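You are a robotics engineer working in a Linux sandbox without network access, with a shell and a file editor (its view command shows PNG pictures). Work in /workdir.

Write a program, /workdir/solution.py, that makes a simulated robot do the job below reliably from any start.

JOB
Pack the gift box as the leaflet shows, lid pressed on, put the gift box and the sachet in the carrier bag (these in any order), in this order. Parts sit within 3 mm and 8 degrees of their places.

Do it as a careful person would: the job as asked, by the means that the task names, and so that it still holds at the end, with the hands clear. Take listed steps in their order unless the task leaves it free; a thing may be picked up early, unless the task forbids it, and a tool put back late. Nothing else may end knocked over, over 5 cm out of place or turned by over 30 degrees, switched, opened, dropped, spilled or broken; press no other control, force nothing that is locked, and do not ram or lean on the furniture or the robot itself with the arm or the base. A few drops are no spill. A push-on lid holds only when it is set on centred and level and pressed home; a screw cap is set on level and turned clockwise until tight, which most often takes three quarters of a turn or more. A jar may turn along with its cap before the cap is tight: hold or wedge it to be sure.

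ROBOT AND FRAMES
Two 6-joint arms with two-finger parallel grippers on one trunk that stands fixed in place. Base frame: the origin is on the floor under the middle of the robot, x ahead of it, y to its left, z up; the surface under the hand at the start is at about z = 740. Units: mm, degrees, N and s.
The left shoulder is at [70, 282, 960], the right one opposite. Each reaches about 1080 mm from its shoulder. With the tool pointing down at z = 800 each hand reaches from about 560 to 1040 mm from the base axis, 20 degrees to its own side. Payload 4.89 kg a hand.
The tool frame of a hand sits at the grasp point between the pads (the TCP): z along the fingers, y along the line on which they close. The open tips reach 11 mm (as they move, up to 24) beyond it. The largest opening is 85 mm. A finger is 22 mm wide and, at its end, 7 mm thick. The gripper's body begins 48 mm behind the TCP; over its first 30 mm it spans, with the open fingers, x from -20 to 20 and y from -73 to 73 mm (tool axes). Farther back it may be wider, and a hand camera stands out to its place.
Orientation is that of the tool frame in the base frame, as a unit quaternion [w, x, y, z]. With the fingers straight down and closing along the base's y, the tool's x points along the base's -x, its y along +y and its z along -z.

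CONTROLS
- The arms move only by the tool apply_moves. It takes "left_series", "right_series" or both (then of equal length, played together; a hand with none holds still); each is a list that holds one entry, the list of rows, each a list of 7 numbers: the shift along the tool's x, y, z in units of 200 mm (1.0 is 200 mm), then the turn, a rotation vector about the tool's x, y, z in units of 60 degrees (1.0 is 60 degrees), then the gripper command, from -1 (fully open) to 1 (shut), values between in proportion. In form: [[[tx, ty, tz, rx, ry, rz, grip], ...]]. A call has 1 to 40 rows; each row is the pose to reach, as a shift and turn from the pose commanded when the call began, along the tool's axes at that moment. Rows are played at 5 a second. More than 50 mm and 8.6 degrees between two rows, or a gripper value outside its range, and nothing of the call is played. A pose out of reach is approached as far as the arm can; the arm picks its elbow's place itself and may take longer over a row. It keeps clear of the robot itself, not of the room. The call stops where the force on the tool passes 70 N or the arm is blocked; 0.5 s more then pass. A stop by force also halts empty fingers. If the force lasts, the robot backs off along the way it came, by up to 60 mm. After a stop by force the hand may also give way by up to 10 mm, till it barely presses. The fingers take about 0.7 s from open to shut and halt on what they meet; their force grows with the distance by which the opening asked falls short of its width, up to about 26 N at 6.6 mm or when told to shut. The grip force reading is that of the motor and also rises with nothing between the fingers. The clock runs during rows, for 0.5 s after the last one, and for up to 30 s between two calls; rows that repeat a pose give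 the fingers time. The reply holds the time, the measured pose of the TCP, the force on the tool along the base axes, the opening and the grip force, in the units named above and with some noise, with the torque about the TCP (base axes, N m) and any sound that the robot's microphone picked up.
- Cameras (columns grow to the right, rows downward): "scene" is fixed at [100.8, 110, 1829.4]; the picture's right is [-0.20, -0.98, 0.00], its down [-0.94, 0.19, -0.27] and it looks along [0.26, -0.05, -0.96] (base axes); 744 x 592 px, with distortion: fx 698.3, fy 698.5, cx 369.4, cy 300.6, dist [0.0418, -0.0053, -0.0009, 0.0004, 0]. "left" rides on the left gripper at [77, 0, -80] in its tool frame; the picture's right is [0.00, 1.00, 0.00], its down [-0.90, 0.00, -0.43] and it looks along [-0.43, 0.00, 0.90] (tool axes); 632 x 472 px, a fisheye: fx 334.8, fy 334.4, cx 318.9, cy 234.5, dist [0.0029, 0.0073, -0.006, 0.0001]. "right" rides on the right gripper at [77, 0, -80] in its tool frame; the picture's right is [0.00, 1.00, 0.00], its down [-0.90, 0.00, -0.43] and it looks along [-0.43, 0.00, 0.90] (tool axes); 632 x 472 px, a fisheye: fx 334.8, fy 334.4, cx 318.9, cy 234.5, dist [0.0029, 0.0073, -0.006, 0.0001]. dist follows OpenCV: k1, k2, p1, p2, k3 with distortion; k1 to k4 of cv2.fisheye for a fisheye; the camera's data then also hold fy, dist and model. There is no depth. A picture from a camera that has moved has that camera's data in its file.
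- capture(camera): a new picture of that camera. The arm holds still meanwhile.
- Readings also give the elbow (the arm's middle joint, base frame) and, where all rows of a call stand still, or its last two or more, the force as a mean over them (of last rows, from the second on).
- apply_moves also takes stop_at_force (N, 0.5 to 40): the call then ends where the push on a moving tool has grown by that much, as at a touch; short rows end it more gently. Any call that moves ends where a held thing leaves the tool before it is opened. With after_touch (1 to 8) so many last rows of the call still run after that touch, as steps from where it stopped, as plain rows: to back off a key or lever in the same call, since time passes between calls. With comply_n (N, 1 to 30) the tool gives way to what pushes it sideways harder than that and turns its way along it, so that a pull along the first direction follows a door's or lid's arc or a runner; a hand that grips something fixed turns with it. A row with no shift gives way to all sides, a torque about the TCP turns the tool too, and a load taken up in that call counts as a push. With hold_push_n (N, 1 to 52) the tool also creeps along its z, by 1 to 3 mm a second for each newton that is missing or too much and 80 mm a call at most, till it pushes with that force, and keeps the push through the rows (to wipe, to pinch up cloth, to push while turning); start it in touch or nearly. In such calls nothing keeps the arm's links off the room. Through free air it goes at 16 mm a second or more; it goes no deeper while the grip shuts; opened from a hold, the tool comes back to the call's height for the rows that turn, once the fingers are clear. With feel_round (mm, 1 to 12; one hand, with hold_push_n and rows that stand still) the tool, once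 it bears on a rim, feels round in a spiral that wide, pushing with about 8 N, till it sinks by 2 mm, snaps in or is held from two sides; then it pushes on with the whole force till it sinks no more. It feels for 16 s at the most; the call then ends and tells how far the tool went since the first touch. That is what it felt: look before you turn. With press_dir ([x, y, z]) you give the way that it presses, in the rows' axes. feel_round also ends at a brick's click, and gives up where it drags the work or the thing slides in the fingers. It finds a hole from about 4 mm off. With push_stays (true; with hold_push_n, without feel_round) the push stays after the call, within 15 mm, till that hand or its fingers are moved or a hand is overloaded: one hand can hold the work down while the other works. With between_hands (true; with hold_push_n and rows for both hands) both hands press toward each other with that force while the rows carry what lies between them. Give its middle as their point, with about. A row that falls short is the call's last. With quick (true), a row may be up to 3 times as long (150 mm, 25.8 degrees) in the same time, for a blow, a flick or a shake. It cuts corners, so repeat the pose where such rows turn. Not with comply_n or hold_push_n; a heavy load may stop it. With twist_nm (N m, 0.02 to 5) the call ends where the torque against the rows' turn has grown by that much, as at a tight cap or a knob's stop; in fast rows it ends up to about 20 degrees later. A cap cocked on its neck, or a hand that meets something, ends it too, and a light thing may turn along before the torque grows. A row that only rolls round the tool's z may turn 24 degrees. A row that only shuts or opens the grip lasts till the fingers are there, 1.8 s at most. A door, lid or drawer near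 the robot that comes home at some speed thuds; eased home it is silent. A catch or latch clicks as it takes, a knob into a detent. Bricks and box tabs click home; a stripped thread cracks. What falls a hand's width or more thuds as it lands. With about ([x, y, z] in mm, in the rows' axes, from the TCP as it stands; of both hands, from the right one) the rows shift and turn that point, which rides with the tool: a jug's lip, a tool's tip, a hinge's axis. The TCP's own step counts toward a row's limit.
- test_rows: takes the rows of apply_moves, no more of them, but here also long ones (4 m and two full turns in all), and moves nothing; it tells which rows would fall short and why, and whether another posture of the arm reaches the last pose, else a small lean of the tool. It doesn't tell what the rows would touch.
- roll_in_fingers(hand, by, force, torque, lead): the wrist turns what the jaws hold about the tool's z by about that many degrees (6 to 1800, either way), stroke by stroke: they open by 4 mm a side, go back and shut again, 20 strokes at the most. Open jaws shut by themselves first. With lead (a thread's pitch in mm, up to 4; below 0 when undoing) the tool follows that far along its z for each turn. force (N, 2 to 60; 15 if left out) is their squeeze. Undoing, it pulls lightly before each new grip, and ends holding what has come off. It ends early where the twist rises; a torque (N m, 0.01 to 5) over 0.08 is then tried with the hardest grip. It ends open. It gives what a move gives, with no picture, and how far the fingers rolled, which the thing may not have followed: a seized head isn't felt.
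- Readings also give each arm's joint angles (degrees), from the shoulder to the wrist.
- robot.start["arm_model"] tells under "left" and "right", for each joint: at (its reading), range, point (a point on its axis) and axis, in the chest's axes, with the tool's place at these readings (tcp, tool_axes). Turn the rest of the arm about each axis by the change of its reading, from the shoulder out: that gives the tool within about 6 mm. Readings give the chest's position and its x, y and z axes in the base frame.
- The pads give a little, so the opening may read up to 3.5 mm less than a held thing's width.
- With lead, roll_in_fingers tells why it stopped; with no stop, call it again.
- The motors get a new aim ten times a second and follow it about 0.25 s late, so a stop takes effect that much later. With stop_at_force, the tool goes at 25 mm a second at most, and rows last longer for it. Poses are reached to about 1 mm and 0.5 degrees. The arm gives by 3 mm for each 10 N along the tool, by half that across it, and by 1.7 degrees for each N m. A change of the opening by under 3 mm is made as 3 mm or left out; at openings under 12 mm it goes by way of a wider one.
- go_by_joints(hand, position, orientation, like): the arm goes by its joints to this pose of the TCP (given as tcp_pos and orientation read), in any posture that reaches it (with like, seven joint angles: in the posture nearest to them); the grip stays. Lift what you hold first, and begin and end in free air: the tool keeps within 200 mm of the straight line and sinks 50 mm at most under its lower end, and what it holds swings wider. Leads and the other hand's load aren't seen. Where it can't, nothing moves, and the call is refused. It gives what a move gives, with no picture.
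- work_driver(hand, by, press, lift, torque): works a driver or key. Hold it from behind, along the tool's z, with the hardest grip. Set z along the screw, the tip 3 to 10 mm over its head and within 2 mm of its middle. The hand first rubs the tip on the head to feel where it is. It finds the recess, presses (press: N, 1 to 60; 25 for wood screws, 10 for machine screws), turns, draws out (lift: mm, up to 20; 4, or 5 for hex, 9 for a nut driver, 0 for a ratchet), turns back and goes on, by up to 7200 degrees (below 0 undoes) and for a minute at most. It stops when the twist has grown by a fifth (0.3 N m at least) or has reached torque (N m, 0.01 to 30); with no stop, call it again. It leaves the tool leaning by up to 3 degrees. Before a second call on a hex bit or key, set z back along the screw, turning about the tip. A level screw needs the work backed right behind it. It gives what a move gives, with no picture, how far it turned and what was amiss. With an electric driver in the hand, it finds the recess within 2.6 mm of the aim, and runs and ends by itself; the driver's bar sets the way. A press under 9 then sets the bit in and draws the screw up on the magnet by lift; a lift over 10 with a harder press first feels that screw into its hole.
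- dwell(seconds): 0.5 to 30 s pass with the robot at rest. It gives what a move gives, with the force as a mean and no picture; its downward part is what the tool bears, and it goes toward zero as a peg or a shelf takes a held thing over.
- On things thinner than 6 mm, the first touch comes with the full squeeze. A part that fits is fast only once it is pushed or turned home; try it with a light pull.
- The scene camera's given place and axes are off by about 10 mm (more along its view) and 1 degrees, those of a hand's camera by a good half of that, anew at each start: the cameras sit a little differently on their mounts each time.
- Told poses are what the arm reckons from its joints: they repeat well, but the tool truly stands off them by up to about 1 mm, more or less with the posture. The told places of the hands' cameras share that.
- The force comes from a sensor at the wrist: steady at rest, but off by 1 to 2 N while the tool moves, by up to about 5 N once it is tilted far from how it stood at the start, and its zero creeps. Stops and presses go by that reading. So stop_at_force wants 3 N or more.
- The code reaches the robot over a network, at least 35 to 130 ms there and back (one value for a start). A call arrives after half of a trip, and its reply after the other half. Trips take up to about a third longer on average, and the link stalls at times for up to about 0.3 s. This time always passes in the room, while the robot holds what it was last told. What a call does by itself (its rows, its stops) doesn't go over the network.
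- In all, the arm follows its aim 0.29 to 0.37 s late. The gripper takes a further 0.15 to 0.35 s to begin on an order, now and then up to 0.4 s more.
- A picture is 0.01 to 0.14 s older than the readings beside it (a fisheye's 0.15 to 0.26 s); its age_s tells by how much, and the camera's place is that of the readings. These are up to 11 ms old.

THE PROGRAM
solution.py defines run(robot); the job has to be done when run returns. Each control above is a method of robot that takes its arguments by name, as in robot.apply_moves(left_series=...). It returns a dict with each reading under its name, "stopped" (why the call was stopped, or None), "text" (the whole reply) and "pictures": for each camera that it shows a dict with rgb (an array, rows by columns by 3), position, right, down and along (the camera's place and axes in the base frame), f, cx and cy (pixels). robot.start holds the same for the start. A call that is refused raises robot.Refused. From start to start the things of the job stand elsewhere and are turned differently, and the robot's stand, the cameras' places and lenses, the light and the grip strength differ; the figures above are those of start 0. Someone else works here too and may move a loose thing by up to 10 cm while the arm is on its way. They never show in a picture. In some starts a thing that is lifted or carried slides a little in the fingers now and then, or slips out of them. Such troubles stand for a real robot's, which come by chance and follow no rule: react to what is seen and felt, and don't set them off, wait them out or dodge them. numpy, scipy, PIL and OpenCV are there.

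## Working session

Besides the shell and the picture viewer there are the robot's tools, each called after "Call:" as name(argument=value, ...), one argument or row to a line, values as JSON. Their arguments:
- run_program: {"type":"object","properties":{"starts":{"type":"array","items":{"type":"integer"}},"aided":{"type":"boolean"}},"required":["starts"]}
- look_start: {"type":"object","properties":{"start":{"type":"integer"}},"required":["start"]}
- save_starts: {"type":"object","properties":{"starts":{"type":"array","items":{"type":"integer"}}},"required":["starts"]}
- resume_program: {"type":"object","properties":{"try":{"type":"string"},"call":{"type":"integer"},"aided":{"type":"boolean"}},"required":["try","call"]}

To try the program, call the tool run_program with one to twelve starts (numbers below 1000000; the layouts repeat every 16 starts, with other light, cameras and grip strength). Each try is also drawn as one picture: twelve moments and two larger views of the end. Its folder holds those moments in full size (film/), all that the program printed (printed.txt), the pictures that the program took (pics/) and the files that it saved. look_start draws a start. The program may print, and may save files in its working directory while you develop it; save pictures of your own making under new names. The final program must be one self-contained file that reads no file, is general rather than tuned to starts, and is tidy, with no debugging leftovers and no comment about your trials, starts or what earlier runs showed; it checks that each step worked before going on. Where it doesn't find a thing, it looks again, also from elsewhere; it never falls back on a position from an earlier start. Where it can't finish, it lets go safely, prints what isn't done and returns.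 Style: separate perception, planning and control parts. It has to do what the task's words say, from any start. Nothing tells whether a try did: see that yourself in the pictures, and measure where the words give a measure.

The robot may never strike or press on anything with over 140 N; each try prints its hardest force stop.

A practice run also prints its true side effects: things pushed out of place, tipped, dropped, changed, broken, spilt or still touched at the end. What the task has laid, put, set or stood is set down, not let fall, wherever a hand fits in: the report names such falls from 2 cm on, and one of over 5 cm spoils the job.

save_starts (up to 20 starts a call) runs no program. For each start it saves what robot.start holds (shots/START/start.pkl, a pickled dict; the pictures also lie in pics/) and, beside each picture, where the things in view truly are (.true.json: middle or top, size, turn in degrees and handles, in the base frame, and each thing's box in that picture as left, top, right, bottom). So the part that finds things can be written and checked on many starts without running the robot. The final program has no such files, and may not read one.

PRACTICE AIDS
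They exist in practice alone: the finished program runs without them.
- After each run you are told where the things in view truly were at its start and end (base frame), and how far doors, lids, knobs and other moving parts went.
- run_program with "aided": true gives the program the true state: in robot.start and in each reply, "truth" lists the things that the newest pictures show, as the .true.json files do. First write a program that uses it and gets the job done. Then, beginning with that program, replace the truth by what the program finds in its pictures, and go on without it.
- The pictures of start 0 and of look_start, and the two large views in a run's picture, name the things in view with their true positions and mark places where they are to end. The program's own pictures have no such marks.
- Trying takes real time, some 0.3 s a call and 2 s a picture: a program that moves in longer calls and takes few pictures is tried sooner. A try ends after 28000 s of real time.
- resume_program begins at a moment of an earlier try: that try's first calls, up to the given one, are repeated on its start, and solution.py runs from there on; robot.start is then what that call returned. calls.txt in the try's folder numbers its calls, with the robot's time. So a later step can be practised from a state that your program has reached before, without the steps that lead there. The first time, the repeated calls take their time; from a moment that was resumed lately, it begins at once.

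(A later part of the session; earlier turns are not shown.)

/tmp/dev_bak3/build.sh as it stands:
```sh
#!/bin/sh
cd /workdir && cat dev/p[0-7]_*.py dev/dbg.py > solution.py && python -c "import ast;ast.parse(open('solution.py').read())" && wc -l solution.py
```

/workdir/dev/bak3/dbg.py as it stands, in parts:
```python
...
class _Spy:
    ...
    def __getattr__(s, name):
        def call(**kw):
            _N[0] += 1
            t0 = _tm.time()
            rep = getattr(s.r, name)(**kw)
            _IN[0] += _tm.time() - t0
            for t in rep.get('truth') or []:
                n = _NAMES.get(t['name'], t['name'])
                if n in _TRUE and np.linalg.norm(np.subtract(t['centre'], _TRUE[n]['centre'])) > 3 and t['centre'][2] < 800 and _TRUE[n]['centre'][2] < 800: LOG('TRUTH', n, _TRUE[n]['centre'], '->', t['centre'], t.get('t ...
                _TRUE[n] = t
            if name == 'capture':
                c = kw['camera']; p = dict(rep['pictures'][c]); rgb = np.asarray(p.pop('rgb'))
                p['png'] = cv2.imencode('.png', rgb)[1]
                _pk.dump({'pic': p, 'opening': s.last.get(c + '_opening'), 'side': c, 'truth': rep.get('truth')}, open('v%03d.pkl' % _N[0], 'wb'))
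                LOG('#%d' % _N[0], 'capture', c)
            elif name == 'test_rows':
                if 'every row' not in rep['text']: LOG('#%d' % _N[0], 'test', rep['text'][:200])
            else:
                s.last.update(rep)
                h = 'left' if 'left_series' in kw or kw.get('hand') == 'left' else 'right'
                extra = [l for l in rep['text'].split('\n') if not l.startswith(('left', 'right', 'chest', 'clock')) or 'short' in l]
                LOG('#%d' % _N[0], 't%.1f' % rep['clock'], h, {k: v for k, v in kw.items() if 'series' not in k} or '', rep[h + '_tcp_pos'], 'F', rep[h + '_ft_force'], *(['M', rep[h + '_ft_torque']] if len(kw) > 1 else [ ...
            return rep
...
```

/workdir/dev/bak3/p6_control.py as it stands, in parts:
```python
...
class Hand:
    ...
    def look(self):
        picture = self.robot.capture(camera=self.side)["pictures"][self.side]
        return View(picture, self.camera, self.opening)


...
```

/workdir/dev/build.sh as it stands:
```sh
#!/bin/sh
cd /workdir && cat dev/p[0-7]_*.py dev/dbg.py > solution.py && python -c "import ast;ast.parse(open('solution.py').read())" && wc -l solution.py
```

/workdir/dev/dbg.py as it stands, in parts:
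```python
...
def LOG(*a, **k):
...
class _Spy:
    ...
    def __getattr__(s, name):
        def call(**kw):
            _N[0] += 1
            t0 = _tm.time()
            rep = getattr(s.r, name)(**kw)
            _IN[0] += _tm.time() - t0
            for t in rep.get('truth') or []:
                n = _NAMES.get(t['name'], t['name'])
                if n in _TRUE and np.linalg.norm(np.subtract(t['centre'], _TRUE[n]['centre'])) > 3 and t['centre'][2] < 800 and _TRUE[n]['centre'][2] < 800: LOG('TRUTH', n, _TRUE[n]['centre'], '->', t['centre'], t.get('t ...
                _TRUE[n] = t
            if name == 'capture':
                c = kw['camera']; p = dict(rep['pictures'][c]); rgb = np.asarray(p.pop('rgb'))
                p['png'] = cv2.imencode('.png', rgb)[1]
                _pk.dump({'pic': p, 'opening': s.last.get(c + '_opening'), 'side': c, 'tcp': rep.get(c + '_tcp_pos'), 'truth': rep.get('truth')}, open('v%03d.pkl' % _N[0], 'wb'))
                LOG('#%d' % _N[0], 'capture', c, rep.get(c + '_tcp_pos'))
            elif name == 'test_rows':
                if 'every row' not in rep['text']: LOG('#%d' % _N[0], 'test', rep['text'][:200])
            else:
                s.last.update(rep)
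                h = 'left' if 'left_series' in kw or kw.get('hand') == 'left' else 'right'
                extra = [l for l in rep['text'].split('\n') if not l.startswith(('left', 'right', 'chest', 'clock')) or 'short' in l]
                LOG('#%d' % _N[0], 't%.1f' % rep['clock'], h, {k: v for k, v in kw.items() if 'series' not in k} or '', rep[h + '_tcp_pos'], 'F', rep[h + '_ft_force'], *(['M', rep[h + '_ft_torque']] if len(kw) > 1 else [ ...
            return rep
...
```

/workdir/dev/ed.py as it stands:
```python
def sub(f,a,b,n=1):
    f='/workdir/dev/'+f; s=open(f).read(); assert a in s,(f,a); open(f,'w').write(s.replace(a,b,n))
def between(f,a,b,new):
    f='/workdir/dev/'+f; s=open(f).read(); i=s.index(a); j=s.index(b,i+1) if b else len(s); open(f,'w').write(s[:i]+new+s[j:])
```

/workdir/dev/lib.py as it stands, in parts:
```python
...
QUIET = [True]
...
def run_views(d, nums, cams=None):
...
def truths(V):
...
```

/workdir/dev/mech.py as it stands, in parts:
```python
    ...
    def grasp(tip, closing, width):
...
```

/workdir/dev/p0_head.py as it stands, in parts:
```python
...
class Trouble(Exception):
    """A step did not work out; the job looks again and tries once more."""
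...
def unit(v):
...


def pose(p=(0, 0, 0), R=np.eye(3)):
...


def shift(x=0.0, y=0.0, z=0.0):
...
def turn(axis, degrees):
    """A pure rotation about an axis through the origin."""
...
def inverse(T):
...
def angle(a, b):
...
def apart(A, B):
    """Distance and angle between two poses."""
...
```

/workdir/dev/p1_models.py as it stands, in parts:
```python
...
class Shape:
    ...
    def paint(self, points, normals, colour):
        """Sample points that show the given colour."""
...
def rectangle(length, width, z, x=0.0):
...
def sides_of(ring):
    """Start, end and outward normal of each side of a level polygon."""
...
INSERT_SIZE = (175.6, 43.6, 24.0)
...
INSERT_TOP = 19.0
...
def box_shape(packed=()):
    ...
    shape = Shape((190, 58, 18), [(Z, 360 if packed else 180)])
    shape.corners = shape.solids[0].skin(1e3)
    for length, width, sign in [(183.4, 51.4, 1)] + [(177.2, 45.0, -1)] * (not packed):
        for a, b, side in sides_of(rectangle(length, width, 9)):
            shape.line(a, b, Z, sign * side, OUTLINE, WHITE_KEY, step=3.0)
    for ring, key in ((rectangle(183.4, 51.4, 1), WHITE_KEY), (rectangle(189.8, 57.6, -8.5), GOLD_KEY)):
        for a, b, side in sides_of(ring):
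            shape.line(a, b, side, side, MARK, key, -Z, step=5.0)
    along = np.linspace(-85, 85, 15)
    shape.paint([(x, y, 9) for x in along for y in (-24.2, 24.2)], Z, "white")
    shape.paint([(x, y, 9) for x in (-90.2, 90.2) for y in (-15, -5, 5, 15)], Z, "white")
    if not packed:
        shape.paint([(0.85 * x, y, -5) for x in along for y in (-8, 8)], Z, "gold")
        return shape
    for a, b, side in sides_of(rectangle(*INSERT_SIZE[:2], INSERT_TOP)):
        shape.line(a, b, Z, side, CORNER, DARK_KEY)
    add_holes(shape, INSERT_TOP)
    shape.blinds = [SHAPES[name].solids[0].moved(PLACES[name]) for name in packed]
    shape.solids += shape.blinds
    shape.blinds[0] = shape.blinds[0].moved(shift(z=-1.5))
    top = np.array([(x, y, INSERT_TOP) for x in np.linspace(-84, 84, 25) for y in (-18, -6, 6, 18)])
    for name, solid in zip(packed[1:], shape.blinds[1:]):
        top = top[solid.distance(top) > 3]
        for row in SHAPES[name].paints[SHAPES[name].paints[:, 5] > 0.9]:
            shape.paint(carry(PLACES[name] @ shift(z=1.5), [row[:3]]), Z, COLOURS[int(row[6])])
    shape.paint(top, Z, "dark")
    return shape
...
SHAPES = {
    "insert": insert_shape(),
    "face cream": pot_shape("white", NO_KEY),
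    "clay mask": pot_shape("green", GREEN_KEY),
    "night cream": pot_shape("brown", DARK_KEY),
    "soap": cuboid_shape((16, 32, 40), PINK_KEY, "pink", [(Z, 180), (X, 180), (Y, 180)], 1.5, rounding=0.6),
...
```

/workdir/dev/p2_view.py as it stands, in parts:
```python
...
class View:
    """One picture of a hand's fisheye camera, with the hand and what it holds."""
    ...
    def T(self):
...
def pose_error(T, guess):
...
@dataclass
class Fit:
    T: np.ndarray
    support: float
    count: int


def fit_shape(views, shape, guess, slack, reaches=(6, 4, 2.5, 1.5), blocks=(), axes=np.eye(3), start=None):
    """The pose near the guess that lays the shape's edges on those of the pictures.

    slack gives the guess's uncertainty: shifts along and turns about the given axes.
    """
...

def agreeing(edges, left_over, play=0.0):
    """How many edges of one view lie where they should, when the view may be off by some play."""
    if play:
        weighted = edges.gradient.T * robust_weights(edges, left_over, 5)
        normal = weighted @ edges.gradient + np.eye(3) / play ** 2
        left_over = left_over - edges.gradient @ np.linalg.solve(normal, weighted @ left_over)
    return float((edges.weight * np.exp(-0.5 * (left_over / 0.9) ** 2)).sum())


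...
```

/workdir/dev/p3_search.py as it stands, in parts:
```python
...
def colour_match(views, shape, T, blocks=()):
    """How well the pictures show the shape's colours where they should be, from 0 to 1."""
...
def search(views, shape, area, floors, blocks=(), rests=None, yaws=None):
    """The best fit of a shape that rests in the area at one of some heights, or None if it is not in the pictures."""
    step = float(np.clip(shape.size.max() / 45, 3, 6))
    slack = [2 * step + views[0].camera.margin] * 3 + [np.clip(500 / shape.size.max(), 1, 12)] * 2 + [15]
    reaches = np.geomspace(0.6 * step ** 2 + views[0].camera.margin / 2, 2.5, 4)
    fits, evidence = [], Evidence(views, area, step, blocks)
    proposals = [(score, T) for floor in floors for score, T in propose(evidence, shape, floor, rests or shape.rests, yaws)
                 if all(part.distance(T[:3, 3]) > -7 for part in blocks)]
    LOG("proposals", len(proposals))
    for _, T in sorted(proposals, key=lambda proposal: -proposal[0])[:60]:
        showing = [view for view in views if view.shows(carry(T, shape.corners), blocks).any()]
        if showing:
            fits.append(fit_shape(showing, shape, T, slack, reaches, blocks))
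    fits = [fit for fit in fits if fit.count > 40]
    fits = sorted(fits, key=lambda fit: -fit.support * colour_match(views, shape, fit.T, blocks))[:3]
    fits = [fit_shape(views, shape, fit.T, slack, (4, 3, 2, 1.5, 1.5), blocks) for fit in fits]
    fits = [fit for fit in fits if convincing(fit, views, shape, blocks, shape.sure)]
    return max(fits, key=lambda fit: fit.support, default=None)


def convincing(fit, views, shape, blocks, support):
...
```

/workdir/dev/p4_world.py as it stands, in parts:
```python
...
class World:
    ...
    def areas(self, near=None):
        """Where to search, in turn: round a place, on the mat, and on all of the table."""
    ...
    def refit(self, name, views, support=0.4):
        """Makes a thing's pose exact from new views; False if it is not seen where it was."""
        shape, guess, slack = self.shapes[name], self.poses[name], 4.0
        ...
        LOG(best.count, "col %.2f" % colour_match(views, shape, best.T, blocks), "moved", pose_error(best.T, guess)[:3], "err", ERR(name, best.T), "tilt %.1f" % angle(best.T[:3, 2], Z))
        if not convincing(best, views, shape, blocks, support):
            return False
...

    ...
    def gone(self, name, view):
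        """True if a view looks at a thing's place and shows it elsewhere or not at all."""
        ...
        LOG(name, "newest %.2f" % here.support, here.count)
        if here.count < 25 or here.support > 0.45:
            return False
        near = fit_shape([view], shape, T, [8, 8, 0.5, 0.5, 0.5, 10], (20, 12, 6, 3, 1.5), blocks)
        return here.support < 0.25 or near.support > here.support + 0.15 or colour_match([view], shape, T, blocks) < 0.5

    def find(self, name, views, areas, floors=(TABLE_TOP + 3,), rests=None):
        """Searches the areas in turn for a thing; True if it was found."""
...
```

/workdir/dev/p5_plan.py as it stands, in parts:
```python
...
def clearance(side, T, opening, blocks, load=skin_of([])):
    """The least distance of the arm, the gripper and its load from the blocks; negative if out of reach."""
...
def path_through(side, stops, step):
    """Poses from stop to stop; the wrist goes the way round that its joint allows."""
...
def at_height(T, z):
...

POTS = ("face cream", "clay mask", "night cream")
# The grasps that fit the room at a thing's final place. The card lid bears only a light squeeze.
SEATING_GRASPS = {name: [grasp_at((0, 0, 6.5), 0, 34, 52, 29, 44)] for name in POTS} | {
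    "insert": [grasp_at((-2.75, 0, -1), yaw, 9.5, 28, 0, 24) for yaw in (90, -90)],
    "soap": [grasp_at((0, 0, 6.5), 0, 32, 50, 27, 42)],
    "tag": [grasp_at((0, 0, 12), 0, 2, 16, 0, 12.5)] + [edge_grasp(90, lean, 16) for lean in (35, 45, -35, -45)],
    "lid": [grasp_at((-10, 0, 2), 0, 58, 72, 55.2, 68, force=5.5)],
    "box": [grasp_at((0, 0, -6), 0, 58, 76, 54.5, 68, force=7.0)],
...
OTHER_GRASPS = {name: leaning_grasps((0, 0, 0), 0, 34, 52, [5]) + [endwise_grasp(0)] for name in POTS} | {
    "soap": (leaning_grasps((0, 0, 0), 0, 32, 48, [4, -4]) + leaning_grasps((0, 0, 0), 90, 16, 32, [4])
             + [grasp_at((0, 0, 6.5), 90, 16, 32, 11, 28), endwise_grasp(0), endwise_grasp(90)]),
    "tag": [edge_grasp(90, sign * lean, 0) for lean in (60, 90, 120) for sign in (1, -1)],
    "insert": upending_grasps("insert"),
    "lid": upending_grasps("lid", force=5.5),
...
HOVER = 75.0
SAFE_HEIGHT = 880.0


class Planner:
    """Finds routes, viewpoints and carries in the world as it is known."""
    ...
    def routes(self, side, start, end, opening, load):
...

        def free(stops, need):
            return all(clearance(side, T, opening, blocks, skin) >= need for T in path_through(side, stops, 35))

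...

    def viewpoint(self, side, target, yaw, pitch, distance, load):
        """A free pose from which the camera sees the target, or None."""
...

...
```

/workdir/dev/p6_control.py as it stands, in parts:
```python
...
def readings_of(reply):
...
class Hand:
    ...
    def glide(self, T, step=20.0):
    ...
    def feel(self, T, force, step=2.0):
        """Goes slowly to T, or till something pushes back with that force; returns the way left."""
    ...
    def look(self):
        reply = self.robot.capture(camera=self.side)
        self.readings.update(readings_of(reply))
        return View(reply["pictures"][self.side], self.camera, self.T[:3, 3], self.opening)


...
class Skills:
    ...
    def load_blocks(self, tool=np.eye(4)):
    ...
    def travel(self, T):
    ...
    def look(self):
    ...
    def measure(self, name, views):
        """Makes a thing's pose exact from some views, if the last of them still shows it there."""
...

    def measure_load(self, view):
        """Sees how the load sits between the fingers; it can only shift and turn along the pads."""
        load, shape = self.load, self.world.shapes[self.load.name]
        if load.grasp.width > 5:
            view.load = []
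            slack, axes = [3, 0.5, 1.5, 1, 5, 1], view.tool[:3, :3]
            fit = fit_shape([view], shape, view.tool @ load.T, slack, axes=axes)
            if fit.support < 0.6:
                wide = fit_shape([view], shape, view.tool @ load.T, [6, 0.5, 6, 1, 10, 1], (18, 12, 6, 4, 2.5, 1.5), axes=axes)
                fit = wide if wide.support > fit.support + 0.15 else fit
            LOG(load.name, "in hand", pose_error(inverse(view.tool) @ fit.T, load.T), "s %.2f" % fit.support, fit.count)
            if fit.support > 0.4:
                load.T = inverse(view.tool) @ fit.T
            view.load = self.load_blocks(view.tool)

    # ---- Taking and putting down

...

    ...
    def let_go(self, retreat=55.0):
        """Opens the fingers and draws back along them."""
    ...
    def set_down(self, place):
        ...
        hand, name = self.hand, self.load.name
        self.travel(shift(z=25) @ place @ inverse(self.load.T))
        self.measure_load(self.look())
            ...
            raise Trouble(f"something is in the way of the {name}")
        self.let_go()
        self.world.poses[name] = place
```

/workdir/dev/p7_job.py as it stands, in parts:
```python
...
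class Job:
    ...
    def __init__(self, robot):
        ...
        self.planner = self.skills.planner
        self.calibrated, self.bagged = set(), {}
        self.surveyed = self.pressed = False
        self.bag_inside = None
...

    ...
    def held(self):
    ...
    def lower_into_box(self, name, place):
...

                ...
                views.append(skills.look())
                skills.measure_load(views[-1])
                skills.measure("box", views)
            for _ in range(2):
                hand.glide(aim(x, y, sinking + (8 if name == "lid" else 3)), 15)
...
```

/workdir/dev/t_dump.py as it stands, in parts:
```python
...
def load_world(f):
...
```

View /tmp/a.png

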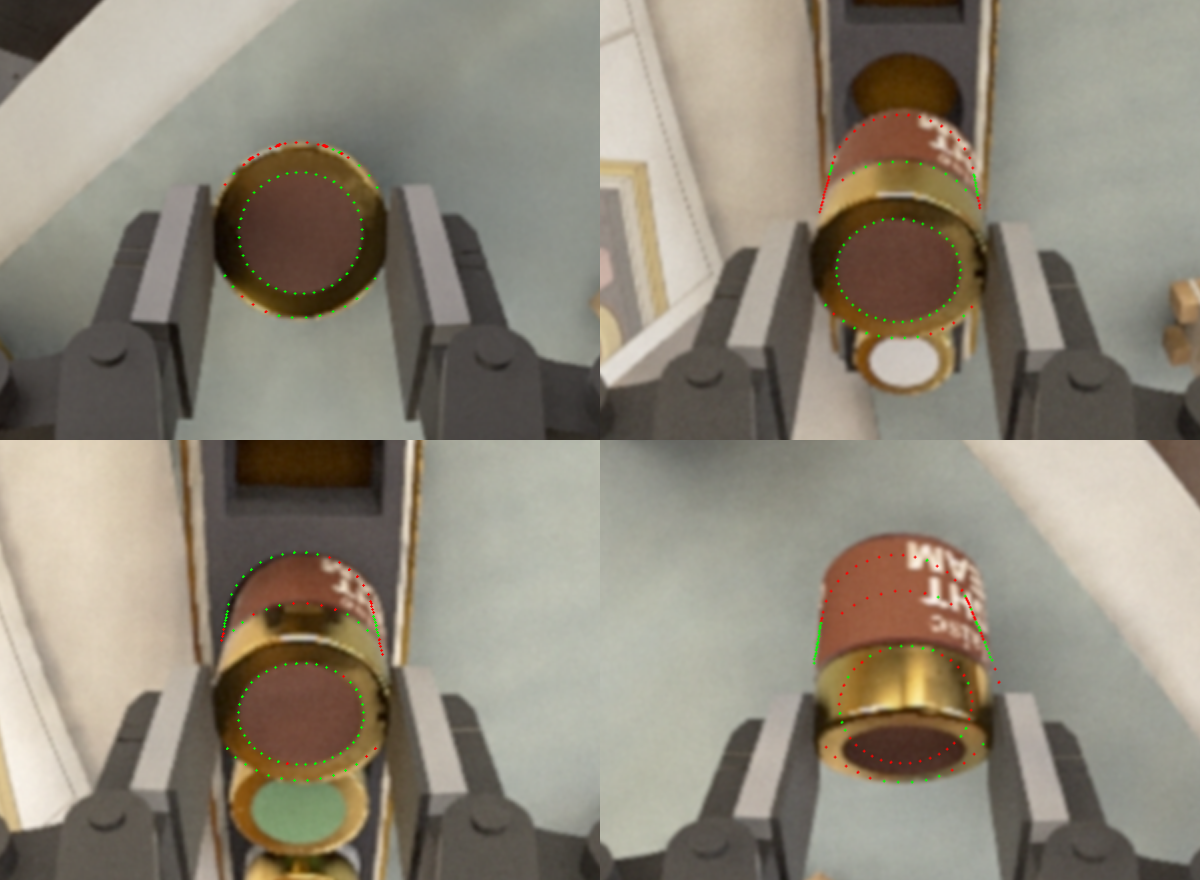

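```bash
cd /workdir && cat > /tmp/e.py <<'E'
exec(open('/workdir/dev/ed.py').read())
sub('p6_control.py', '''        reply = self.robot.capture(camera=self.side)
        self.readings.update(readings_of(reply))
        return View(reply["pictures"][self.side], self.camera, self.T[:3, 3], self.opening)
''', '''        picture = self.robot.capture(camera=self.side)["pictures"][self.side]
        return View(picture, self.camera, self.T[:3, 3], self.opening)
''')
sub('dbg.py', ''''tcp': rep.get(c + '_tcp_pos'),''', ''''tcp': s.last.get(c + '_tcp_pos'),''')
sub('dbg.py', '''LOG('#%d' % _N[0], 'capture', c, rep.get(c + '_tcp_pos'))''', '''LOG('#%d' % _N[0], 'capture', c)''')

sub('p2_view.py', '''class Fit:
    T: np.ndarray
    support: float
    count: int
''', '''class Fit:
    """A pose, the share of the edges in view that the pictures bear out, and how many points are in view."""
    T: np.ndarray
    support: float
    count: int

    def beats(self, other):
        """Whether it is clearly the better fit, and not just because less of it is in view."""
        return self.support > other.support + 0.15 and self.support * self.count > other.support * other.count
''')
sub('p2_view.py', '''def agreeing(edges''', '''def best_of(fits):
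    return max(fits, key=lambda fit: fit.support, default=None)


def fit_around(views, shape, T, blocks):
    """The best fit some way off a pose; a long thing looks much the same when shifted along itself or turned round."""
    long = shape.size[0] > 100
    flips = (0, 180) if long and len(shape.symmetries) == 1 else (0,)
    starts = [T @ turn(Z, flip) @ shift(x) for flip in flips for x in (range(-60, 61, 10) if long else (0,))]
    return best_of(fit_shape(views, shape, start, [8, 8, 0.5, 0.5, 0.5, 10], (20, 12, 6, 3, 1.5), blocks) for start in starts)


def fit_held(view, shape, in_tool):
    """The pose of a held thing near its pose in the tool; it can only slide and pivot between the pads."""
    guess, axes = view.tool @ in_tool, view.tool[:3, :3]
    fit = fit_shape([view], shape, guess, [3, 0.5, 1.5, 1, 5, 1], axes=axes)
    if fit.support > 0.65:
        return fit
    down, step = unit(-axes[2] * (1, 0, 1)), float(np.clip(500 / shape.size.max(), 3, 14))
    slides = [fall * down + aside * np.cross(Y, down) for fall in range(-6, 28, 6) for aside in (-7, 0, 7)]
    starts = [view.tool @ pose(slide + 15 * Z) @ turn(Y, step * k) @ shift(z=-15) @ in_tool for slide in slides for k in range(-3, 4)]
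    wide = best_of(fit_shape([view], shape, T, [4, 0.5, 4, 1, step, 1], (10, 6, 4, 2.5, 1.5), axes=axes) for T in starts)
    return wide if wide.beats(fit) else fit


def agreeing(edges''')
sub('p3_search.py', '''    fits = [fit for fit in fits if convincing(fit, views, shape, blocks, shape.sure)]
    return max(fits, key=lambda fit: fit.support, default=None)
''', '''    if fits and 0.3 < best_of(fits).support < 0.8:
        fits.append(fit_around(views, shape, best_of(fits).T, blocks))
    return best_of(fit for fit in fits if convincing(fit, views, shape, blocks, shape.sure))
''')
sub('p4_world.py', '''        if here.count < 25 or here.support > 0.45:
            return False
        near = fit_shape([view], shape, T, [8, 8, 0.5, 0.5, 0.5, 10], (20, 12, 6, 3, 1.5), blocks)
        return here.support < 0.25 or near.support > here.support + 0.15 or colour_match([view], shape, T, blocks) < 0.5
''', '''        if here.count < 25 or here.support > 0.7:
            return False
        near = fit_around([view], shape, T, blocks)
        LOG(name, "around %.2f" % near.support, near.count, apart(near.T, T))
        if here.support > 0.45:
            return near.beats(here) and apart(near.T, T)[0] > 4
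        return here.support < 0.25 or near.beats(here) or colour_match([view], shape, T, blocks) < 0.5
''')
sub('p4_world.py', '''        if not convincing(best, views, shape, blocks, support):''', '''        if not (best.support > 0.72 and best.count > 60 or convincing(best, views, shape, blocks, support)):''')
between('p1_models.py', '''    along = np.linspace(-85, 85, 15)
''', '''    for a, b, side in sides_of(rectangle(*INSERT_SIZE[:2], INSERT_TOP)):''', '''    if not packed:
        along = np.linspace(-85, 85, 15)
        shape.paint([(x, y, 9) for x in along for y in (-24.2, 24.2)], Z, "white")
        shape.paint([(x, y, 9) for x in (-90.2, 90.2) for y in (-15, -5, 5, 15)], Z, "white")
        shape.paint([(0.85 * x, y, -5) for x in along for y in (-8, 8)], Z, "gold")
        return shape
    shape.paint([(x, y, 5) for x in np.linspace(-85, 85, 15) for y in (-25.7, 25.7)], [Y * y for _ in range(15) for y in (-1, 1)], "white")
''')
E
python3 /tmp/e.py; grep -n "white" dev/p1_models.py | cut -c1-170
```

```text
38:# Colour keys: weights on white-balanced RGB that are higher on a thing than around it.
47:COLOURS = ["gold", "pink", "green", "brown", "copper", "white", "dark", "mat"]
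170:    """A white card; in shadow its face may be darker than what lies beside it."""
171:    shape = cuboid_shape((34, 2, 40), WHITE_KEY, "white", [(Z, 180), (Y, 180)], 1.2, creases=False)
196:    """The open box, a white neck on a gold foot, with the named parts in their places."""
207:        shape.paint([(x, y, 9) for x in along for y in (-24.2, 24.2)], Z, "white")
208:        shape.paint([(x, y, 9) for x in (-90.2, 90.2) for y in (-15, -5, 5, 15)], Z, "white")
211:    shape.paint([(x, y, 5) for x in np.linspace(-85, 85, 15) for y in (-25.7, 25.7)], [Y * y for _ in range(15) for y in (-1, 1)], "white")
276:    """The white board with the leaflet, leaning back before a dark wall; its y runs up the page."""
286:    "face cream": pot_shape("white", NO_KEY),
```

```bash
cd /workdir && cat > /tmp/e.py <<'E'
exec(open('/workdir/dev/ed.py').read())
sub('p1_models.py', '''    shape.paint([(x, y, 5) for x in np.linspace(-85, 85, 15) for y in (-25.7, 25.7)], [Y * y for _ in range(15) for y in (-1, 1)], "white")
''', '')
between('p6_control.py', '''    def measure_load(self, view):''', '''    # ---- Taking and putting down''', '''    def measure_load(self, view):
        """Sees how the load sits between the fingers; False if it is not made out. What is held edge on is only felt."""
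        load = self.load
        if load.grasp.width < 5:
            return True
        view.load = []
        fit = fit_held(view, self.world.shapes[load.name], load.T)
        LOG(load.name, "in hand", pose_error(inverse(view.tool) @ fit.T, load.T), "s %.2f" % fit.support, fit.count)
        if fit.support > 0.4:
            load.T = inverse(view.tool) @ fit.T
        view.load = self.load_blocks(view.tool)
        return fit.support > 0.4

''')
between('p6_control.py', '''        self.travel(shift(z=25) @ place @ inverse(self.load.T))''', '''        self.let_go()
        self.world.poses[name] = place''', '''        self.travel(shift(z=SLIDE + 8) @ place @ inverse(self.load.T))
        doubt = 0 if self.measure_load(self.look()) else SLIDE
        hand.glide(shift(z=10 + doubt) @ place @ inverse(self.load.T))
        if hand.feel(shift(z=-8) @ place @ inverse(self.load.T), 3.5) > 18 + doubt:
            raise Trouble(f"something is in the way of the {name}")
''')
sub('p5_plan.py', '''SAFE_HEIGHT = 880.0
''', '''SAFE_HEIGHT = 880.0
# How far a carried thing may slide down in the fingers and still be held.
SLIDE = 25.0
''')
between('p5_plan.py', '''        def free(stops, need):''', '''    def viewpoint(''', '''        def free(stops, need, sag=0.0):
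            return all(clearance(side, shift(z=-sag) @ T, opening, blocks, skin) >= need for T in path_through(side, stops, 35))

        margins = [(18, SLIDE * bool(load)), (tight, 0), (min(tight, 3), 0)]
        for (wanted, sag), detour, height in itertools.product(dict.fromkeys(margins), (False, True), heights):
            up, down = (at_height(T, height if detour else max(height, T[2, 3])) for T in (start, end))
            halfway = path_through(side, [up, down], 45)
            across = [up, *[pose(middle + height * Z, halfway[len(halfway) // 2][:3, :3])] * detour, down]
            if (all(free(stops, min(tight, wanted)) for stops in ([start, up], [down, end])) and free(across, wanted)
                    and (not sag or free(across, 3, sag))):
                yield [start, *across, end]

''')
sub('p7_job.py', '''                skills.measure_load(views[-1])
                skills.measure("box", views)
''', '''                if not skills.measure_load(views[-1]) and name not in self.doubted:
                    self.doubted.add(name)
                    raise Trouble(f"the {name} is not made out in the hand")
                skills.measure("box", views)
''')
sub('p7_job.py', '''        self.calibrated, self.bagged = set(), {}
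''', '''        self.calibrated, self.doubted, self.bagged = set(), set(), {}
''')
E
python3 /tmp/e.py; cat > /tmp/t2.py <<'E'
exec(open('/workdir/dev/t_dump.py').read())
d='/workdir/runs/025_start101'
V=run_views(d,[219,242,244,284])
for v,g in zip(V,[OTHER_GRASPS['night cream'][0]]+SEATING_GRASPS['night cream']*3):
    t=truths([v])['night cream']; T=pose(t['centre'])
    for gg in ([g] if g is not OTHER_GRASPS['night cream'][0] else OTHER_GRASPS['night cream'][:2]):
        t0=time.time(); f=fit_held(v,SHAPES['night cream'],inverse(gg.T)); print('%.2f'%f.support,f.count,f.T[:3,3]-t['centre'],'%.0f'%angle(f.T[:3,2],Z),t['tilt'],'%.1fs'%(time.time()-t0))
d='/workdir/runs/025_start100'
w, pl, dd = load_world(d+'/w092.pkl')
nums=[int(f[-7:-4]) for f in sorted(glob.glob(d+'/v*.pkl')) if 93<int(f[-7:-4])<123]
V=run_views(d,nums); QUIET[0]=False; t0=time.time()
print(w.find('insert',V,w.areas(np.array([457,-72,758]))), w.poses['insert'][:3,3], time.time()-t0)
d='/workdir/runs/025_start101'
w, pl, dd = load_world(d+'/w279.pkl'); V=run_views(d,[272]); print(truths(V)['box'], w.poses['box'][:3,3]); w.poses['box'][:2,3]=(495.8,4.5)
print(w.refit('box',V), w.gone('box',V[0]))
d='/workdir/runs/025_start97'
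w, pl, dd = load_world(d+'/w126.pkl'); V=run_views(d,[130,133,136]); print(w.find('box',V,w.areas(np.array([500,50,758]))))
E
python3 /tmp/t2.py
```

```text
0.51 118 [ 0.62 -1.6  23.17] 1 1 1.4s
0.64 116 [ 0.05 -0.91 -1.46] 1 1 1.3s
0.58 112 [-0.16 -0.59  0.54] 1 2 1.3s
0.66 111 [-0.19 -2.42  2.12] 1 2 1.2s
0.72 117 [-0.64 -1.06  0.81] 36 36 1.4s
proposals 16
insert refit 9 [np.float64(0.92), np.float64(0.92)] 2038 col 0.96 moved [-0.01 -0.   -0.07] err [409.  -59.6 758.2] tilt 0.0
True [408.95 -59.57 758.17] 11.76026463508606
{'name': 'gift box', 'centre': [498.0, 14.0, 755.0], 'size': [190.0, 58.0, 18.0], 'yaw': 79.0, 'tilt': 0, 'foot_top_z': [746.0, 764.0]} [495.82   6.1  755.  ]
box refit 1 [np.float64(0.54), np.float64(0.54)] 388 col 0.20 moved [-1.05 -0.8  -0.02] err [494.7   3.7 755. ] tilt 0.0
box newest 0.52 391
box around 0.71 388 (9.92887347845282, 0.2837751796816963)
False True
proposals 4
box refit 3 [np.float64(0.77), np.float64(0.76)] 1373 col 0.65 moved [-0.12 -0.07  0.2 ] err [530.8   4.2 754.7] tilt 0.0
True
```

```bash
cd /workdir && python3 dev/t_plan.py "[16]" 2>&1 | tail -3 | cut -c1-150; sh dev/build.sh
```

```text
0 22s ins L(c0.2)|fac L(c0.3)|cla L(c0.4)|nig L(c0.5)|soa R(c0.1)|tag R(c0.7)|lid L(c0.3)|box R(c0.9)|sac L>365,2,T99(c7.7) L>365,2,T0(c3.4 lean 54/44
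2372 solution.py
```

Call:
run_program(
  starts=[97,100,101,104,105,106,107,108,109,110,111],
  aided=true,
)

```text
start 97: the program ran to its end; ended at 764 s after 400 calls; force stops 0; side effects: none; picture: runs/026_start97/film.png
truly, at the start (base frame, mm): gift box middle [532.0, 3.0, 755.0], turned -89.0 degrees; black box insert middle [461.0, -62.0, 758.0], turned 90.0 degrees; mini face cream pot middle [367.0, 268.0, 766.0], turned 140.0 degrees; mini clay mask pot middle [325.0, 169.0, 766.0], turned 8.0 degrees; mini night cream pot middle [554.0, 165.0, 766.0], turned 36.0 degrees; pink guest soap middle [391.0, 84.0, 766.0], turned -153.0 degrees; small thank-you tag middle [445.0, 146.0, 766.0], turned -89.0 degrees; gold box lid middle [349.0, -65.0, 767.0], turned 82.0 degrees; carrier bag middle [481.0, -372.0, 802.0]; sachet middle [657.0, 295.0, 752.0], turned -105.0 degrees; lip balm leaflet middle [689.0, 25.0, 1480.0], turned -90.0 degrees
truly, at the end (base frame, mm): gold box lid middle [483.0, -391.0, 771.0], turned 90.0 degrees; carrier bag middle [483.0, -372.0, 802.0]; sachet middle [482.0, -278.0, 788.0], turned -180.0 degrees; red tape gun middle [490.0, 677.0, 769.0], turned 10.0 degrees
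truly, parts that move: white carton right bottom flap turns from 90 (shut) to 0 (open) degrees: -0 at the start, -0 to -0 on the way, -0 at the end; white carton back bottom flap turns from 90 (shut) to 0 (open) degrees: 0 at the start, 0 to 0 on the way, 0 at the end; white carton right wall turns from 90 (shut) to 0 (open) degrees: 2 at the start, 2 to 2 on the way, 2 at the end
The job is done.

start 100: the program ran to its end; ended at 825 s after 414 calls; force stops 0; side effects: none; picture: runs/026_start100/film.png
truly, at the start (base frame, mm): gift box middle [542.0, -48.0, 755.0], turned -90.0 degrees; black box insert middle [457.0, -72.0, 758.0], turned 82.0 degrees; mini face cream pot middle [323.0, 246.0, 763.0], turned 156.0 degrees; mini clay mask pot middle [554.0, 89.0, 766.0], turned 160.0 degrees; mini night cream pot middle [484.0, 159.0, 766.0], turned -98.0 degrees; pink guest soap middle [475.0, 44.0, 766.0], turned 117.0 degrees; small thank-you tag middle [457.0, 97.0, 766.0], turned -90.0 degrees; gold box lid middle [336.0, -126.0, 766.0], turned 82.0 degrees; carrier bag middle [481.0, -372.0, 802.0]; sachet middle [512.0, 254.0, 794.0], turned 148.0 degrees; lip balm leaflet middle [689.0, 25.0, 1480.0], turned -90.0 degrees
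truly, at the end (base frame, mm): gold box lid middle [483.0, -391.0, 770.0], turned 89.0 degrees; carrier bag middle [484.0, -371.0, 802.0]; sachet middle [483.0, -278.0, 788.0], turned -180.0 degrees; red tape gun middle [490.0, 677.0, 769.0], turned 10.0 degrees
truly, parts that move: white carton right bottom flap turns from 90 (shut) to 0 (open) degrees: -0 at the start, -0 to -0 on the way, -0 at the end; white carton back bottom flap turns from 90 (shut) to 0 (open) degrees: 0 at the start, 0 to 0 on the way, 0 at the end; white carton right wall turns from 90 (shut) to 0 (open) degrees: 2 at the start, 2 to 2 on the way, 2 at the end
Trying to pack the face cream: the face cream is not where it was.
The job is done.

start 101: the program ran to its end; ended at 800 s after 414 calls; force stops 0; side effects: none; picture: runs/026_start101/film.png
truly, at the start (base frame, mm): gift box middle [497.0, 5.0, 755.0], turned 81.0 degrees; black box insert middle [388.0, -39.0, 758.0], turned -93.0 degrees; mini face cream pot middle [334.0, 337.0, 760.0], turned -135.0 degrees; mini clay mask pot middle [518.0, 175.0, 766.0], turned 166.0 degrees; mini night cream pot middle [284.0, 253.0, 766.0], turned -40.0 degrees; pink guest soap middle [536.0, 300.0, 766.0], turned -108.0 degrees; small thank-you tag middle [390.0, 106.0, 766.0], turned -93.0 degrees; gold box lid middle [286.0, -127.0, 767.0], turned -95.0 degrees; carrier bag middle [431.0, -372.0, 802.0]; sachet middle [424.0, 297.0, 794.0], turned 152.0 degrees; lip balm leaflet middle [639.0, 25.0, 1480.0], turned -90.0 degrees
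truly, at the end (base frame, mm): gift box middle [433.0, -391.0, 749.0], turned 91.0 degrees; black box insert middle [433.0, -391.0, 756.0], turned -89.0 degrees; mini clay mask pot middle [432.0, -367.0, 764.0], turned -174.0 degrees; mini night cream pot middle [433.0, -409.0, 764.0], turned -69.0 degrees; pink guest soap middle [433.0, -445.0, 764.0], turned -89.0 degrees; small thank-you tag middle [434.0, -468.0, 764.0], turned -179.0 degrees; gold box lid middle [432.0, -391.0, 771.0], turned -89.0 degrees; carrier bag middle [434.0, -372.0, 802.0]; sachet middle [435.0, -276.0, 788.0], turned -180.0 degrees; red tape gun middle [440.0, 677.0, 769.0], turned 10.0 degrees
truly, parts that move: white carton right bottom flap turns from 90 (shut) to 0 (open) degrees: -0 at the start, -0 to -0 on the way, -0 at the end; white carton back bottom flap turns from 90 (shut) to 0 (open) degrees: 0 at the start, 0 to 0 on the way, 0 at the end; white carton right wall turns from 90 (shut) to 0 (open) degrees: 2 at the start, 2 to 2 on the way, 2 at the end; white carton back wall turns from 90 (shut) to 0 (open) degrees: 178 at the start, 178 to 178 on the way, 178 at the end
The job is done.

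start 104: the program ran to its end; ended at 760 s after 398 calls; force stops 0; side effects: none; picture: runs/026_start104/film.png
truly, at the start (base frame, mm): gift box middle [547.0, 95.0, 755.0], turned 94.0 degrees; black box insert middle [464.0, 61.0, 758.0], turned 90.0 degrees; mini face cream pot middle [399.0, 307.0, 766.0], turned 40.0 degrees; mini clay mask pot middle [311.0, 336.0, 764.0], turned -170.0 degrees; mini night cream pot middle [551.0, 413.0, 763.0], turned -132.0 degrees; pink guest soap middle [580.0, 334.0, 766.0], turned -168.0 degrees; small thank-you tag middle [448.0, 189.0, 766.0], turned -88.0 degrees; gold box lid middle [374.0, 41.0, 767.0], turned -88.0 degrees; carrier bag middle [481.0, -272.0, 802.0]; sachet middle [578.0, 273.0, 794.0], turned -177.0 degrees; lip balm leaflet middle [689.0, 125.0, 1480.0], turned -90.0 degrees
truly, at the end (base frame, mm): gold box lid middle [483.0, -292.0, 770.0], turned -90.0 degrees; carrier bag middle [484.0, -273.0, 802.0]; sachet middle [485.0, -177.0, 788.0], turned 180.0 degrees; red tape gun middle [490.0, 777.0, 769.0], turned 10.0 degrees
The job is done.

start 105: the program ran to its end; ended at 1182 s after 628 calls; force stops 0; side effects: none; picture: runs/026_start105/film.png
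truly, at the start (base frame, mm): gift box middle [400.0, 122.0, 755.0], turned -178.0 degrees; black box insert middle [357.0, -16.0, 758.0], turned -95.0 degrees; mini face cream pot middle [389.0, 284.0, 766.0], turned -162.0 degrees; mini clay mask pot middle [259.0, 146.0, 766.0], turned 116.0 degrees; mini night cream pot middle [512.0, 357.0, 760.0], turned -75.0 degrees; pink guest soap middle [201.0, 301.0, 748.0], turned 85.0 degrees; small thank-you tag middle [350.0, 208.0, 766.0], turned -91.0 degrees; gold box lid middle [248.0, -1.0, 767.0], turned -91.0 degrees; carrier bag middle [381.0, -272.0, 802.0]; sachet middle [414.0, 383.0, 794.0], turned -33.0 degrees
truly, at the end (base frame, mm): gift box middle [383.0, -290.0, 749.0], turned 90.0 degrees; gold box lid middle [383.0, -290.0, 770.0], turned -90.0 degrees; carrier bag middle [382.0, -272.0, 802.0]; sachet middle [414.0, 383.0, 794.0], turned -33.0 degrees; red tape gun middle [390.0, 777.0, 769.0], turned 10.0 degrees
Trying to pack the soap: what the hand held has slipped out.
Trying to put the sachet into the bag: the sachet is not where it was.
Trying to put the sachet into the bag: the sachet is not where it was.
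Trying to put the sachet into the bag: the sachet is not where it was.
Trying to put the sachet into the bag: the sachet is not where it was.
Trying to put the sachet into the bag: the sachet is not where it was.
Trying to put the sachet into the bag: the sachet is not where it was.
Trying to put the sachet into the bag: the sachet is not where it was.
Trying to put the sachet into the bag: the sachet is not where it was.
Not done: put the sachet into the bag

start 106: the program ran to its end; ended at 1033 s after 519 calls; force stops 0; side effects: none; picture: runs/026_start106/film.png
truly, at the start (base frame, mm): gift box middle [571.0, -15.0, 755.0], turned -90.0 degrees; black box insert middle [450.0, 19.0, 758.0], turned 95.0 degrees; mini face cream pot middle [535.0, 150.0, 766.0], turned 97.0 degrees; mini clay mask pot middle [633.0, 228.0, 757.0], turned -93.0 degrees; mini night cream pot middle [528.0, 377.0, 763.0], turned -163.0 degrees; pink guest soap middle [488.0, 275.0, 766.0], turned 168.0 degrees; small thank-you tag middle [455.0, 156.0, 766.0], turned -91.0 degrees; gold box lid middle [374.0, 13.0, 767.0], turned -91.0 degrees; carrier bag middle [481.0, -322.0, 802.0]; sachet middle [365.0, 388.0, 787.0], turned 178.0 degrees; lip balm leaflet middle [689.0, 75.0, 1480.0], turned -90.0 degrees
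truly, at the end (base frame, mm): gift box middle [482.0, -341.0, 749.0], turned -90.0 degrees; gold box lid middle [482.0, -341.0, 770.0], turned -90.0 degrees; carrier bag middle [483.0, -322.0, 802.0]; sachet middle [484.0, -227.0, 788.0], turned 1.0 degrees; red tape gun middle [490.0, 727.0, 769.0], turned 10.0 degrees
truly, parts that move: white carton right bottom flap turns from 90 (shut) to 0 (open) degrees: -0 at the start, -0 to -0 on the way, -0 at the end
Trying to pack the insert: the insert is not where it was.
Trying to pack the clay mask: what the hand held has slipped out.
Trying to pack the clay mask: the clay mask is not where it was.
The job is done.

start 107: the program ran to its end; ended at 852 s after 420 calls; force stops 0; side effects: none; picture: runs/026_start107/film.png
truly, at the start (base frame, mm): gift box middle [454.0, -8.0, 755.0], turned -83.0 degrees; black box insert middle [361.0, -32.0, 758.0], turned -90.0 degrees; mini face cream pot middle [345.0, 283.0, 766.0], turned 138.0 degrees; mini clay mask pot middle [235.0, 330.0, 763.0], turned 0.0 degrees; mini night cream pot middle [533.0, 301.0, 757.0], turned -99.0 degrees; pink guest soap middle [218.0, 114.0, 760.0], turned -71.0 degrees; small thank-you tag middle [356.0, 113.0, 766.0], turned -90.0 degrees; gold box lid middle [231.0, -47.0, 766.0], turned 77.0 degrees; carrier bag middle [381.0, -372.0, 802.0]; sachet middle [460.0, 203.0, 794.0], turned 83.0 degrees; lip balm leaflet middle [589.0, 25.0, 1480.0], turned -90.0 degrees
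truly, at the end (base frame, mm): gift box middle [383.0, -391.0, 749.0], turned -89.0 degrees; black box insert middle [383.0, -390.0, 756.0], turned -89.0 degrees; mini clay mask pot middle [383.0, -367.0, 764.0], turned -2.0 degrees; mini night cream pot middle [384.0, -409.0, 764.0], turned -85.0 degrees; gold box lid middle [383.0, -391.0, 770.0], turned 90.0 degrees; carrier bag middle [384.0, -372.0, 802.0]; sachet middle [385.0, -277.0, 788.0], turned 0.0 degrees; red tape gun middle [390.0, 677.0, 769.0], turned 10.0 degrees
truly, parts that move: white carton right bottom flap turns from 90 (shut) to 0 (open) degrees: -0 at the start, -0 to -0 on the way, -0 at the end; white carton right wall turns from 90 (shut) to 0 (open) degrees: 2 at the start, 2 to 2 on the way, 2 at the end; white carton back bottom flap turns from 90 (shut) to 0 (open) degrees: 0 at the start, 0 to 0 on the way, 0 at the end; white carton back wall turns from 90 (shut) to 0 (open) degrees: 178 at the start, 178 to 178 on the way, 178 at the end; white carton right top flap turns from 90 (shut) to 0 (open) degrees: -0 at the start, -0 to -0 on the way, -0 at the end
The job is done.

start 108: the program ran to its end; ended at 1063 s after 532 calls; force stops 0; side effects: none; picture: runs/026_start108/film.png
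truly, at the start (base frame, mm): gift box middle [527.0, -85.0, 755.0], turned -92.0 degrees; black box insert middle [447.0, -82.0, 758.0], turned -92.0 degrees; mini face cream pot middle [319.0, 153.0, 763.0], turned 125.0 degrees; mini clay mask pot middle [514.0, 90.0, 766.0], turned 118.0 degrees; mini night cream pot middle [316.0, 93.0, 763.0], turned 169.0 degrees; pink guest soap middle [472.0, 288.0, 760.0], turned 137.0 degrees; small thank-you tag middle [448.0, 63.0, 766.0], turned -92.0 degrees; gold box lid middle [344.0, -75.0, 767.0], turned -92.0 degrees; carrier bag middle [481.0, -422.0, 802.0]; sachet middle [373.0, 261.0, 794.0], turned 98.0 degrees
truly, at the end (base frame, mm): gift box middle [528.0, -85.0, 755.0], turned -92.0 degrees; black box insert middle [528.0, -85.0, 762.0], turned -92.0 degrees; mini face cream pot middle [531.0, -18.0, 770.0], turned 176.0 degrees; mini clay mask pot middle [529.0, -60.0, 770.0], turned 165.0 degrees; mini night cream pot middle [316.0, 93.0, 763.0], turned 169.0 degrees; pink guest soap middle [472.0, 288.0, 760.0], turned 137.0 degrees; small thank-you tag middle [448.0, 63.0, 766.0], turned -92.0 degrees; gold box lid middle [344.0, -75.0, 767.0], turned -92.0 degrees; carrier bag middle [481.0, -422.0, 802.0]; sachet middle [373.0, 261.0, 794.0], turned 98.0 degrees; red tape gun middle [490.0, 627.0, 769.0], turned 10.0 degrees
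truly, parts that move: white carton right bottom flap turns from 90 (shut) to 0 (open) degrees: -0 at the start, -0 to -0 on the way, -0 at the end; white carton back bottom flap turns from 90 (shut) to 0 (open) degrees: 0 at the start, 0 to 0 on the way, 0 at the end; white carton right wall turns from 90 (shut) to 0 (open) degrees: 2 at the start, 2 to 2 on the way, 2 at the end; white carton back wall turns from 90 (shut) to 0 (open) degrees: 178 at the start, 178 to 178 on the way, 178 at the end
Trying to pack the clay mask: what the hand held has slipped out.
Trying to pack the night cream: the night cream is not to be seen.
Trying to pack the night cream: the night cream is not to be seen.
Trying to pack the night cream: the night cream is not to be seen.
Trying to pack the night cream: the night cream is not to be seen.
Trying to pack the night cream: the night cream is not to be seen.
Trying to pack the night cream: the night cream is not to be seen.
Trying to pack the night cream: the night cream is not to be seen.
Trying to pack the night cream: the night cream is not to be seen.
Not done: pack the night cream, pack the soap, pack the tag, pack the lid, press the lid on, put the box into the bag, put the sachet into the bag

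start 109: the program ran to its end; ended at 768 s after 406 calls; force stops 0; side effects: none; picture: runs/026_start109/film.png
truly, at the start (base frame, mm): gift box middle [491.0, -32.0, 755.0], turned -90.0 degrees; black box insert middle [411.0, -32.0, 758.0], turned -90.0 degrees; mini face cream pot middle [270.0, 132.0, 763.0], turned -169.0 degrees; mini clay mask pot middle [417.0, 225.0, 766.0], turned 1.0 degrees; mini night cream pot middle [298.0, 308.0, 766.0], turned -118.0 degrees; pink guest soap middle [459.0, 337.0, 760.0], turned 57.0 degrees; small thank-you tag middle [406.0, 113.0, 766.0], turned -90.0 degrees; gold box lid middle [309.0, -85.0, 767.0], turned -85.0 degrees; carrier bag middle [431.0, -372.0, 802.0]; sachet middle [545.0, 255.0, 794.0], turned -88.0 degrees; lip balm leaflet middle [639.0, 25.0, 1480.0], turned -90.0 degrees; gift box leaflet middle [672.0, -94.0, 873.0], turned -91.0 degrees
truly, at the end (base frame, mm): gift box middle [433.0, -389.0, 749.0], turned -90.0 degrees; black box insert middle [434.0, -389.0, 756.0], turned -90.0 degrees; mini night cream pot middle [434.0, -408.0, 764.0], turned -133.0 degrees; pink guest soap middle [434.0, -443.0, 764.0], turned 90.0 degrees; small thank-you tag middle [434.0, -466.0, 764.0], turned -179.0 degrees; gold box lid middle [433.0, -389.0, 771.0], turned -90.0 degrees; carrier bag middle [434.0, -372.0, 802.0]; sachet middle [434.0, -276.0, 788.0], turned -179.0 degrees; red tape gun middle [440.0, 677.0, 769.0], turned 10.0 degrees
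truly, parts that move: white carton right bottom flap turns from 90 (shut) to 0 (open) degrees: -0 at the start, -0 to -0 on the way, -0 at the end; white carton back bottom flap turns from 90 (shut) to 0 (open) degrees: 0 at the start, 0 to 0 on the way, 0 at the end; white carton right wall turns from 90 (shut) to 0 (open) degrees: 2 at the start, 2 to 2 on the way, 2 at the end; white carton back wall turns from 90 (shut) to 0 (open) degrees: 178 at the start, 178 to 178 on the way, 178 at the end
Trying to pack the face cream: there is no free way for the right hand.
The job is done.

start 110: the program ran to its end; ended at 829 s after 428 calls; force stops 0; side effects: none; picture: runs/026_start110/film.png
truly, at the start (base frame, mm): gift box middle [591.0, -43.0, 755.0], turned -88.0 degrees; black box insert middle [511.0, -45.0, 758.0], turned -88.0 degrees; mini face cream pot middle [477.0, 194.0, 766.0], turned -74.0 degrees; mini clay mask pot middle [439.0, 72.0, 766.0], turned -83.0 degrees; mini night cream pot middle [619.0, 118.0, 766.0], turned -6.0 degrees; pink guest soap middle [357.0, 112.0, 748.0], turned 125.0 degrees; small thank-you tag middle [502.0, 100.0, 766.0], turned -88.0 degrees; gold box lid middle [402.0, -93.0, 767.0], turned -76.0 degrees; carrier bag middle [531.0, -372.0, 802.0]; sachet middle [559.0, 289.0, 794.0], turned 156.0 degrees; lip balm leaflet middle [739.0, 25.0, 1480.0], turned -90.0 degrees
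truly, at the end (base frame, mm): gift box middle [533.0, -390.0, 749.0], turned -90.0 degrees; black box insert middle [534.0, -390.0, 756.0], turned -90.0 degrees; mini face cream pot middle [532.0, -324.0, 764.0], turned -76.0 degrees; mini clay mask pot middle [534.0, -366.0, 764.0], turned -86.0 degrees; mini night cream pot middle [534.0, -408.0, 764.0], turned -6.0 degrees; pink guest soap middle [534.0, -444.0, 764.0], turned 90.0 degrees; small thank-you tag middle [534.0, -467.0, 764.0], turned -180.0 degrees; gold box lid middle [533.0, -390.0, 770.0], turned -90.0 degrees; carrier bag middle [534.0, -370.0, 802.0]; sachet middle [534.0, -275.0, 788.0], turned -180.0 degrees; red tape gun middle [540.0, 677.0, 769.0], turned 10.0 degrees
truly, parts that move: white carton right bottom flap turns from 90 (shut) to 0 (open) degrees: -0 at the start, -0 to -0 on the way, -0 at the end; white carton back bottom flap turns from 90 (shut) to 0 (open) degrees: 0 at the start, 0 to 0 on the way, 0 at the end
Trying to find the things: the pictures of the box and the insert do not agree.
Trying to find the things: the pictures of the box and the insert do not agree.
The job is done.

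start 111: the program ran to its end; ended at 686 s after 373 calls; force stops 0; side effects: none; picture: runs/026_start111/film.png
truly, at the start (base frame, mm): gift box middle [541.0, 68.0, 755.0], turned -90.0 degrees; black box insert middle [461.0, 68.0, 758.0], turned -90.0 degrees; mini face cream pot middle [526.0, 220.0, 766.0], turned 112.0 degrees; mini clay mask pot middle [554.0, 428.0, 764.0], turned 28.0 degrees; mini night cream pot middle [325.0, 304.0, 764.0], turned 101.0 degrees; pink guest soap middle [473.0, 373.0, 766.0], turned -167.0 degrees; small thank-you tag middle [456.0, 213.0, 766.0], turned -90.0 degrees; gold box lid middle [378.0, 68.0, 767.0], turned -90.0 degrees; carrier bag middle [481.0, -272.0, 802.0]; sachet middle [564.0, 298.0, 794.0], turned -100.0 degrees; lip balm leaflet middle [689.0, 125.0, 1480.0], turned -90.0 degrees
truly, at the end (base frame, mm): gold box lid middle [483.0, -291.0, 770.0], turned -90.0 degrees; carrier bag middle [483.0, -273.0, 802.0]; sachet middle [484.0, -177.0, 788.0], turned -179.0 degrees; red tape gun middle [490.0, 777.0, 769.0], turned 10.0 degrees
The job is done.
```

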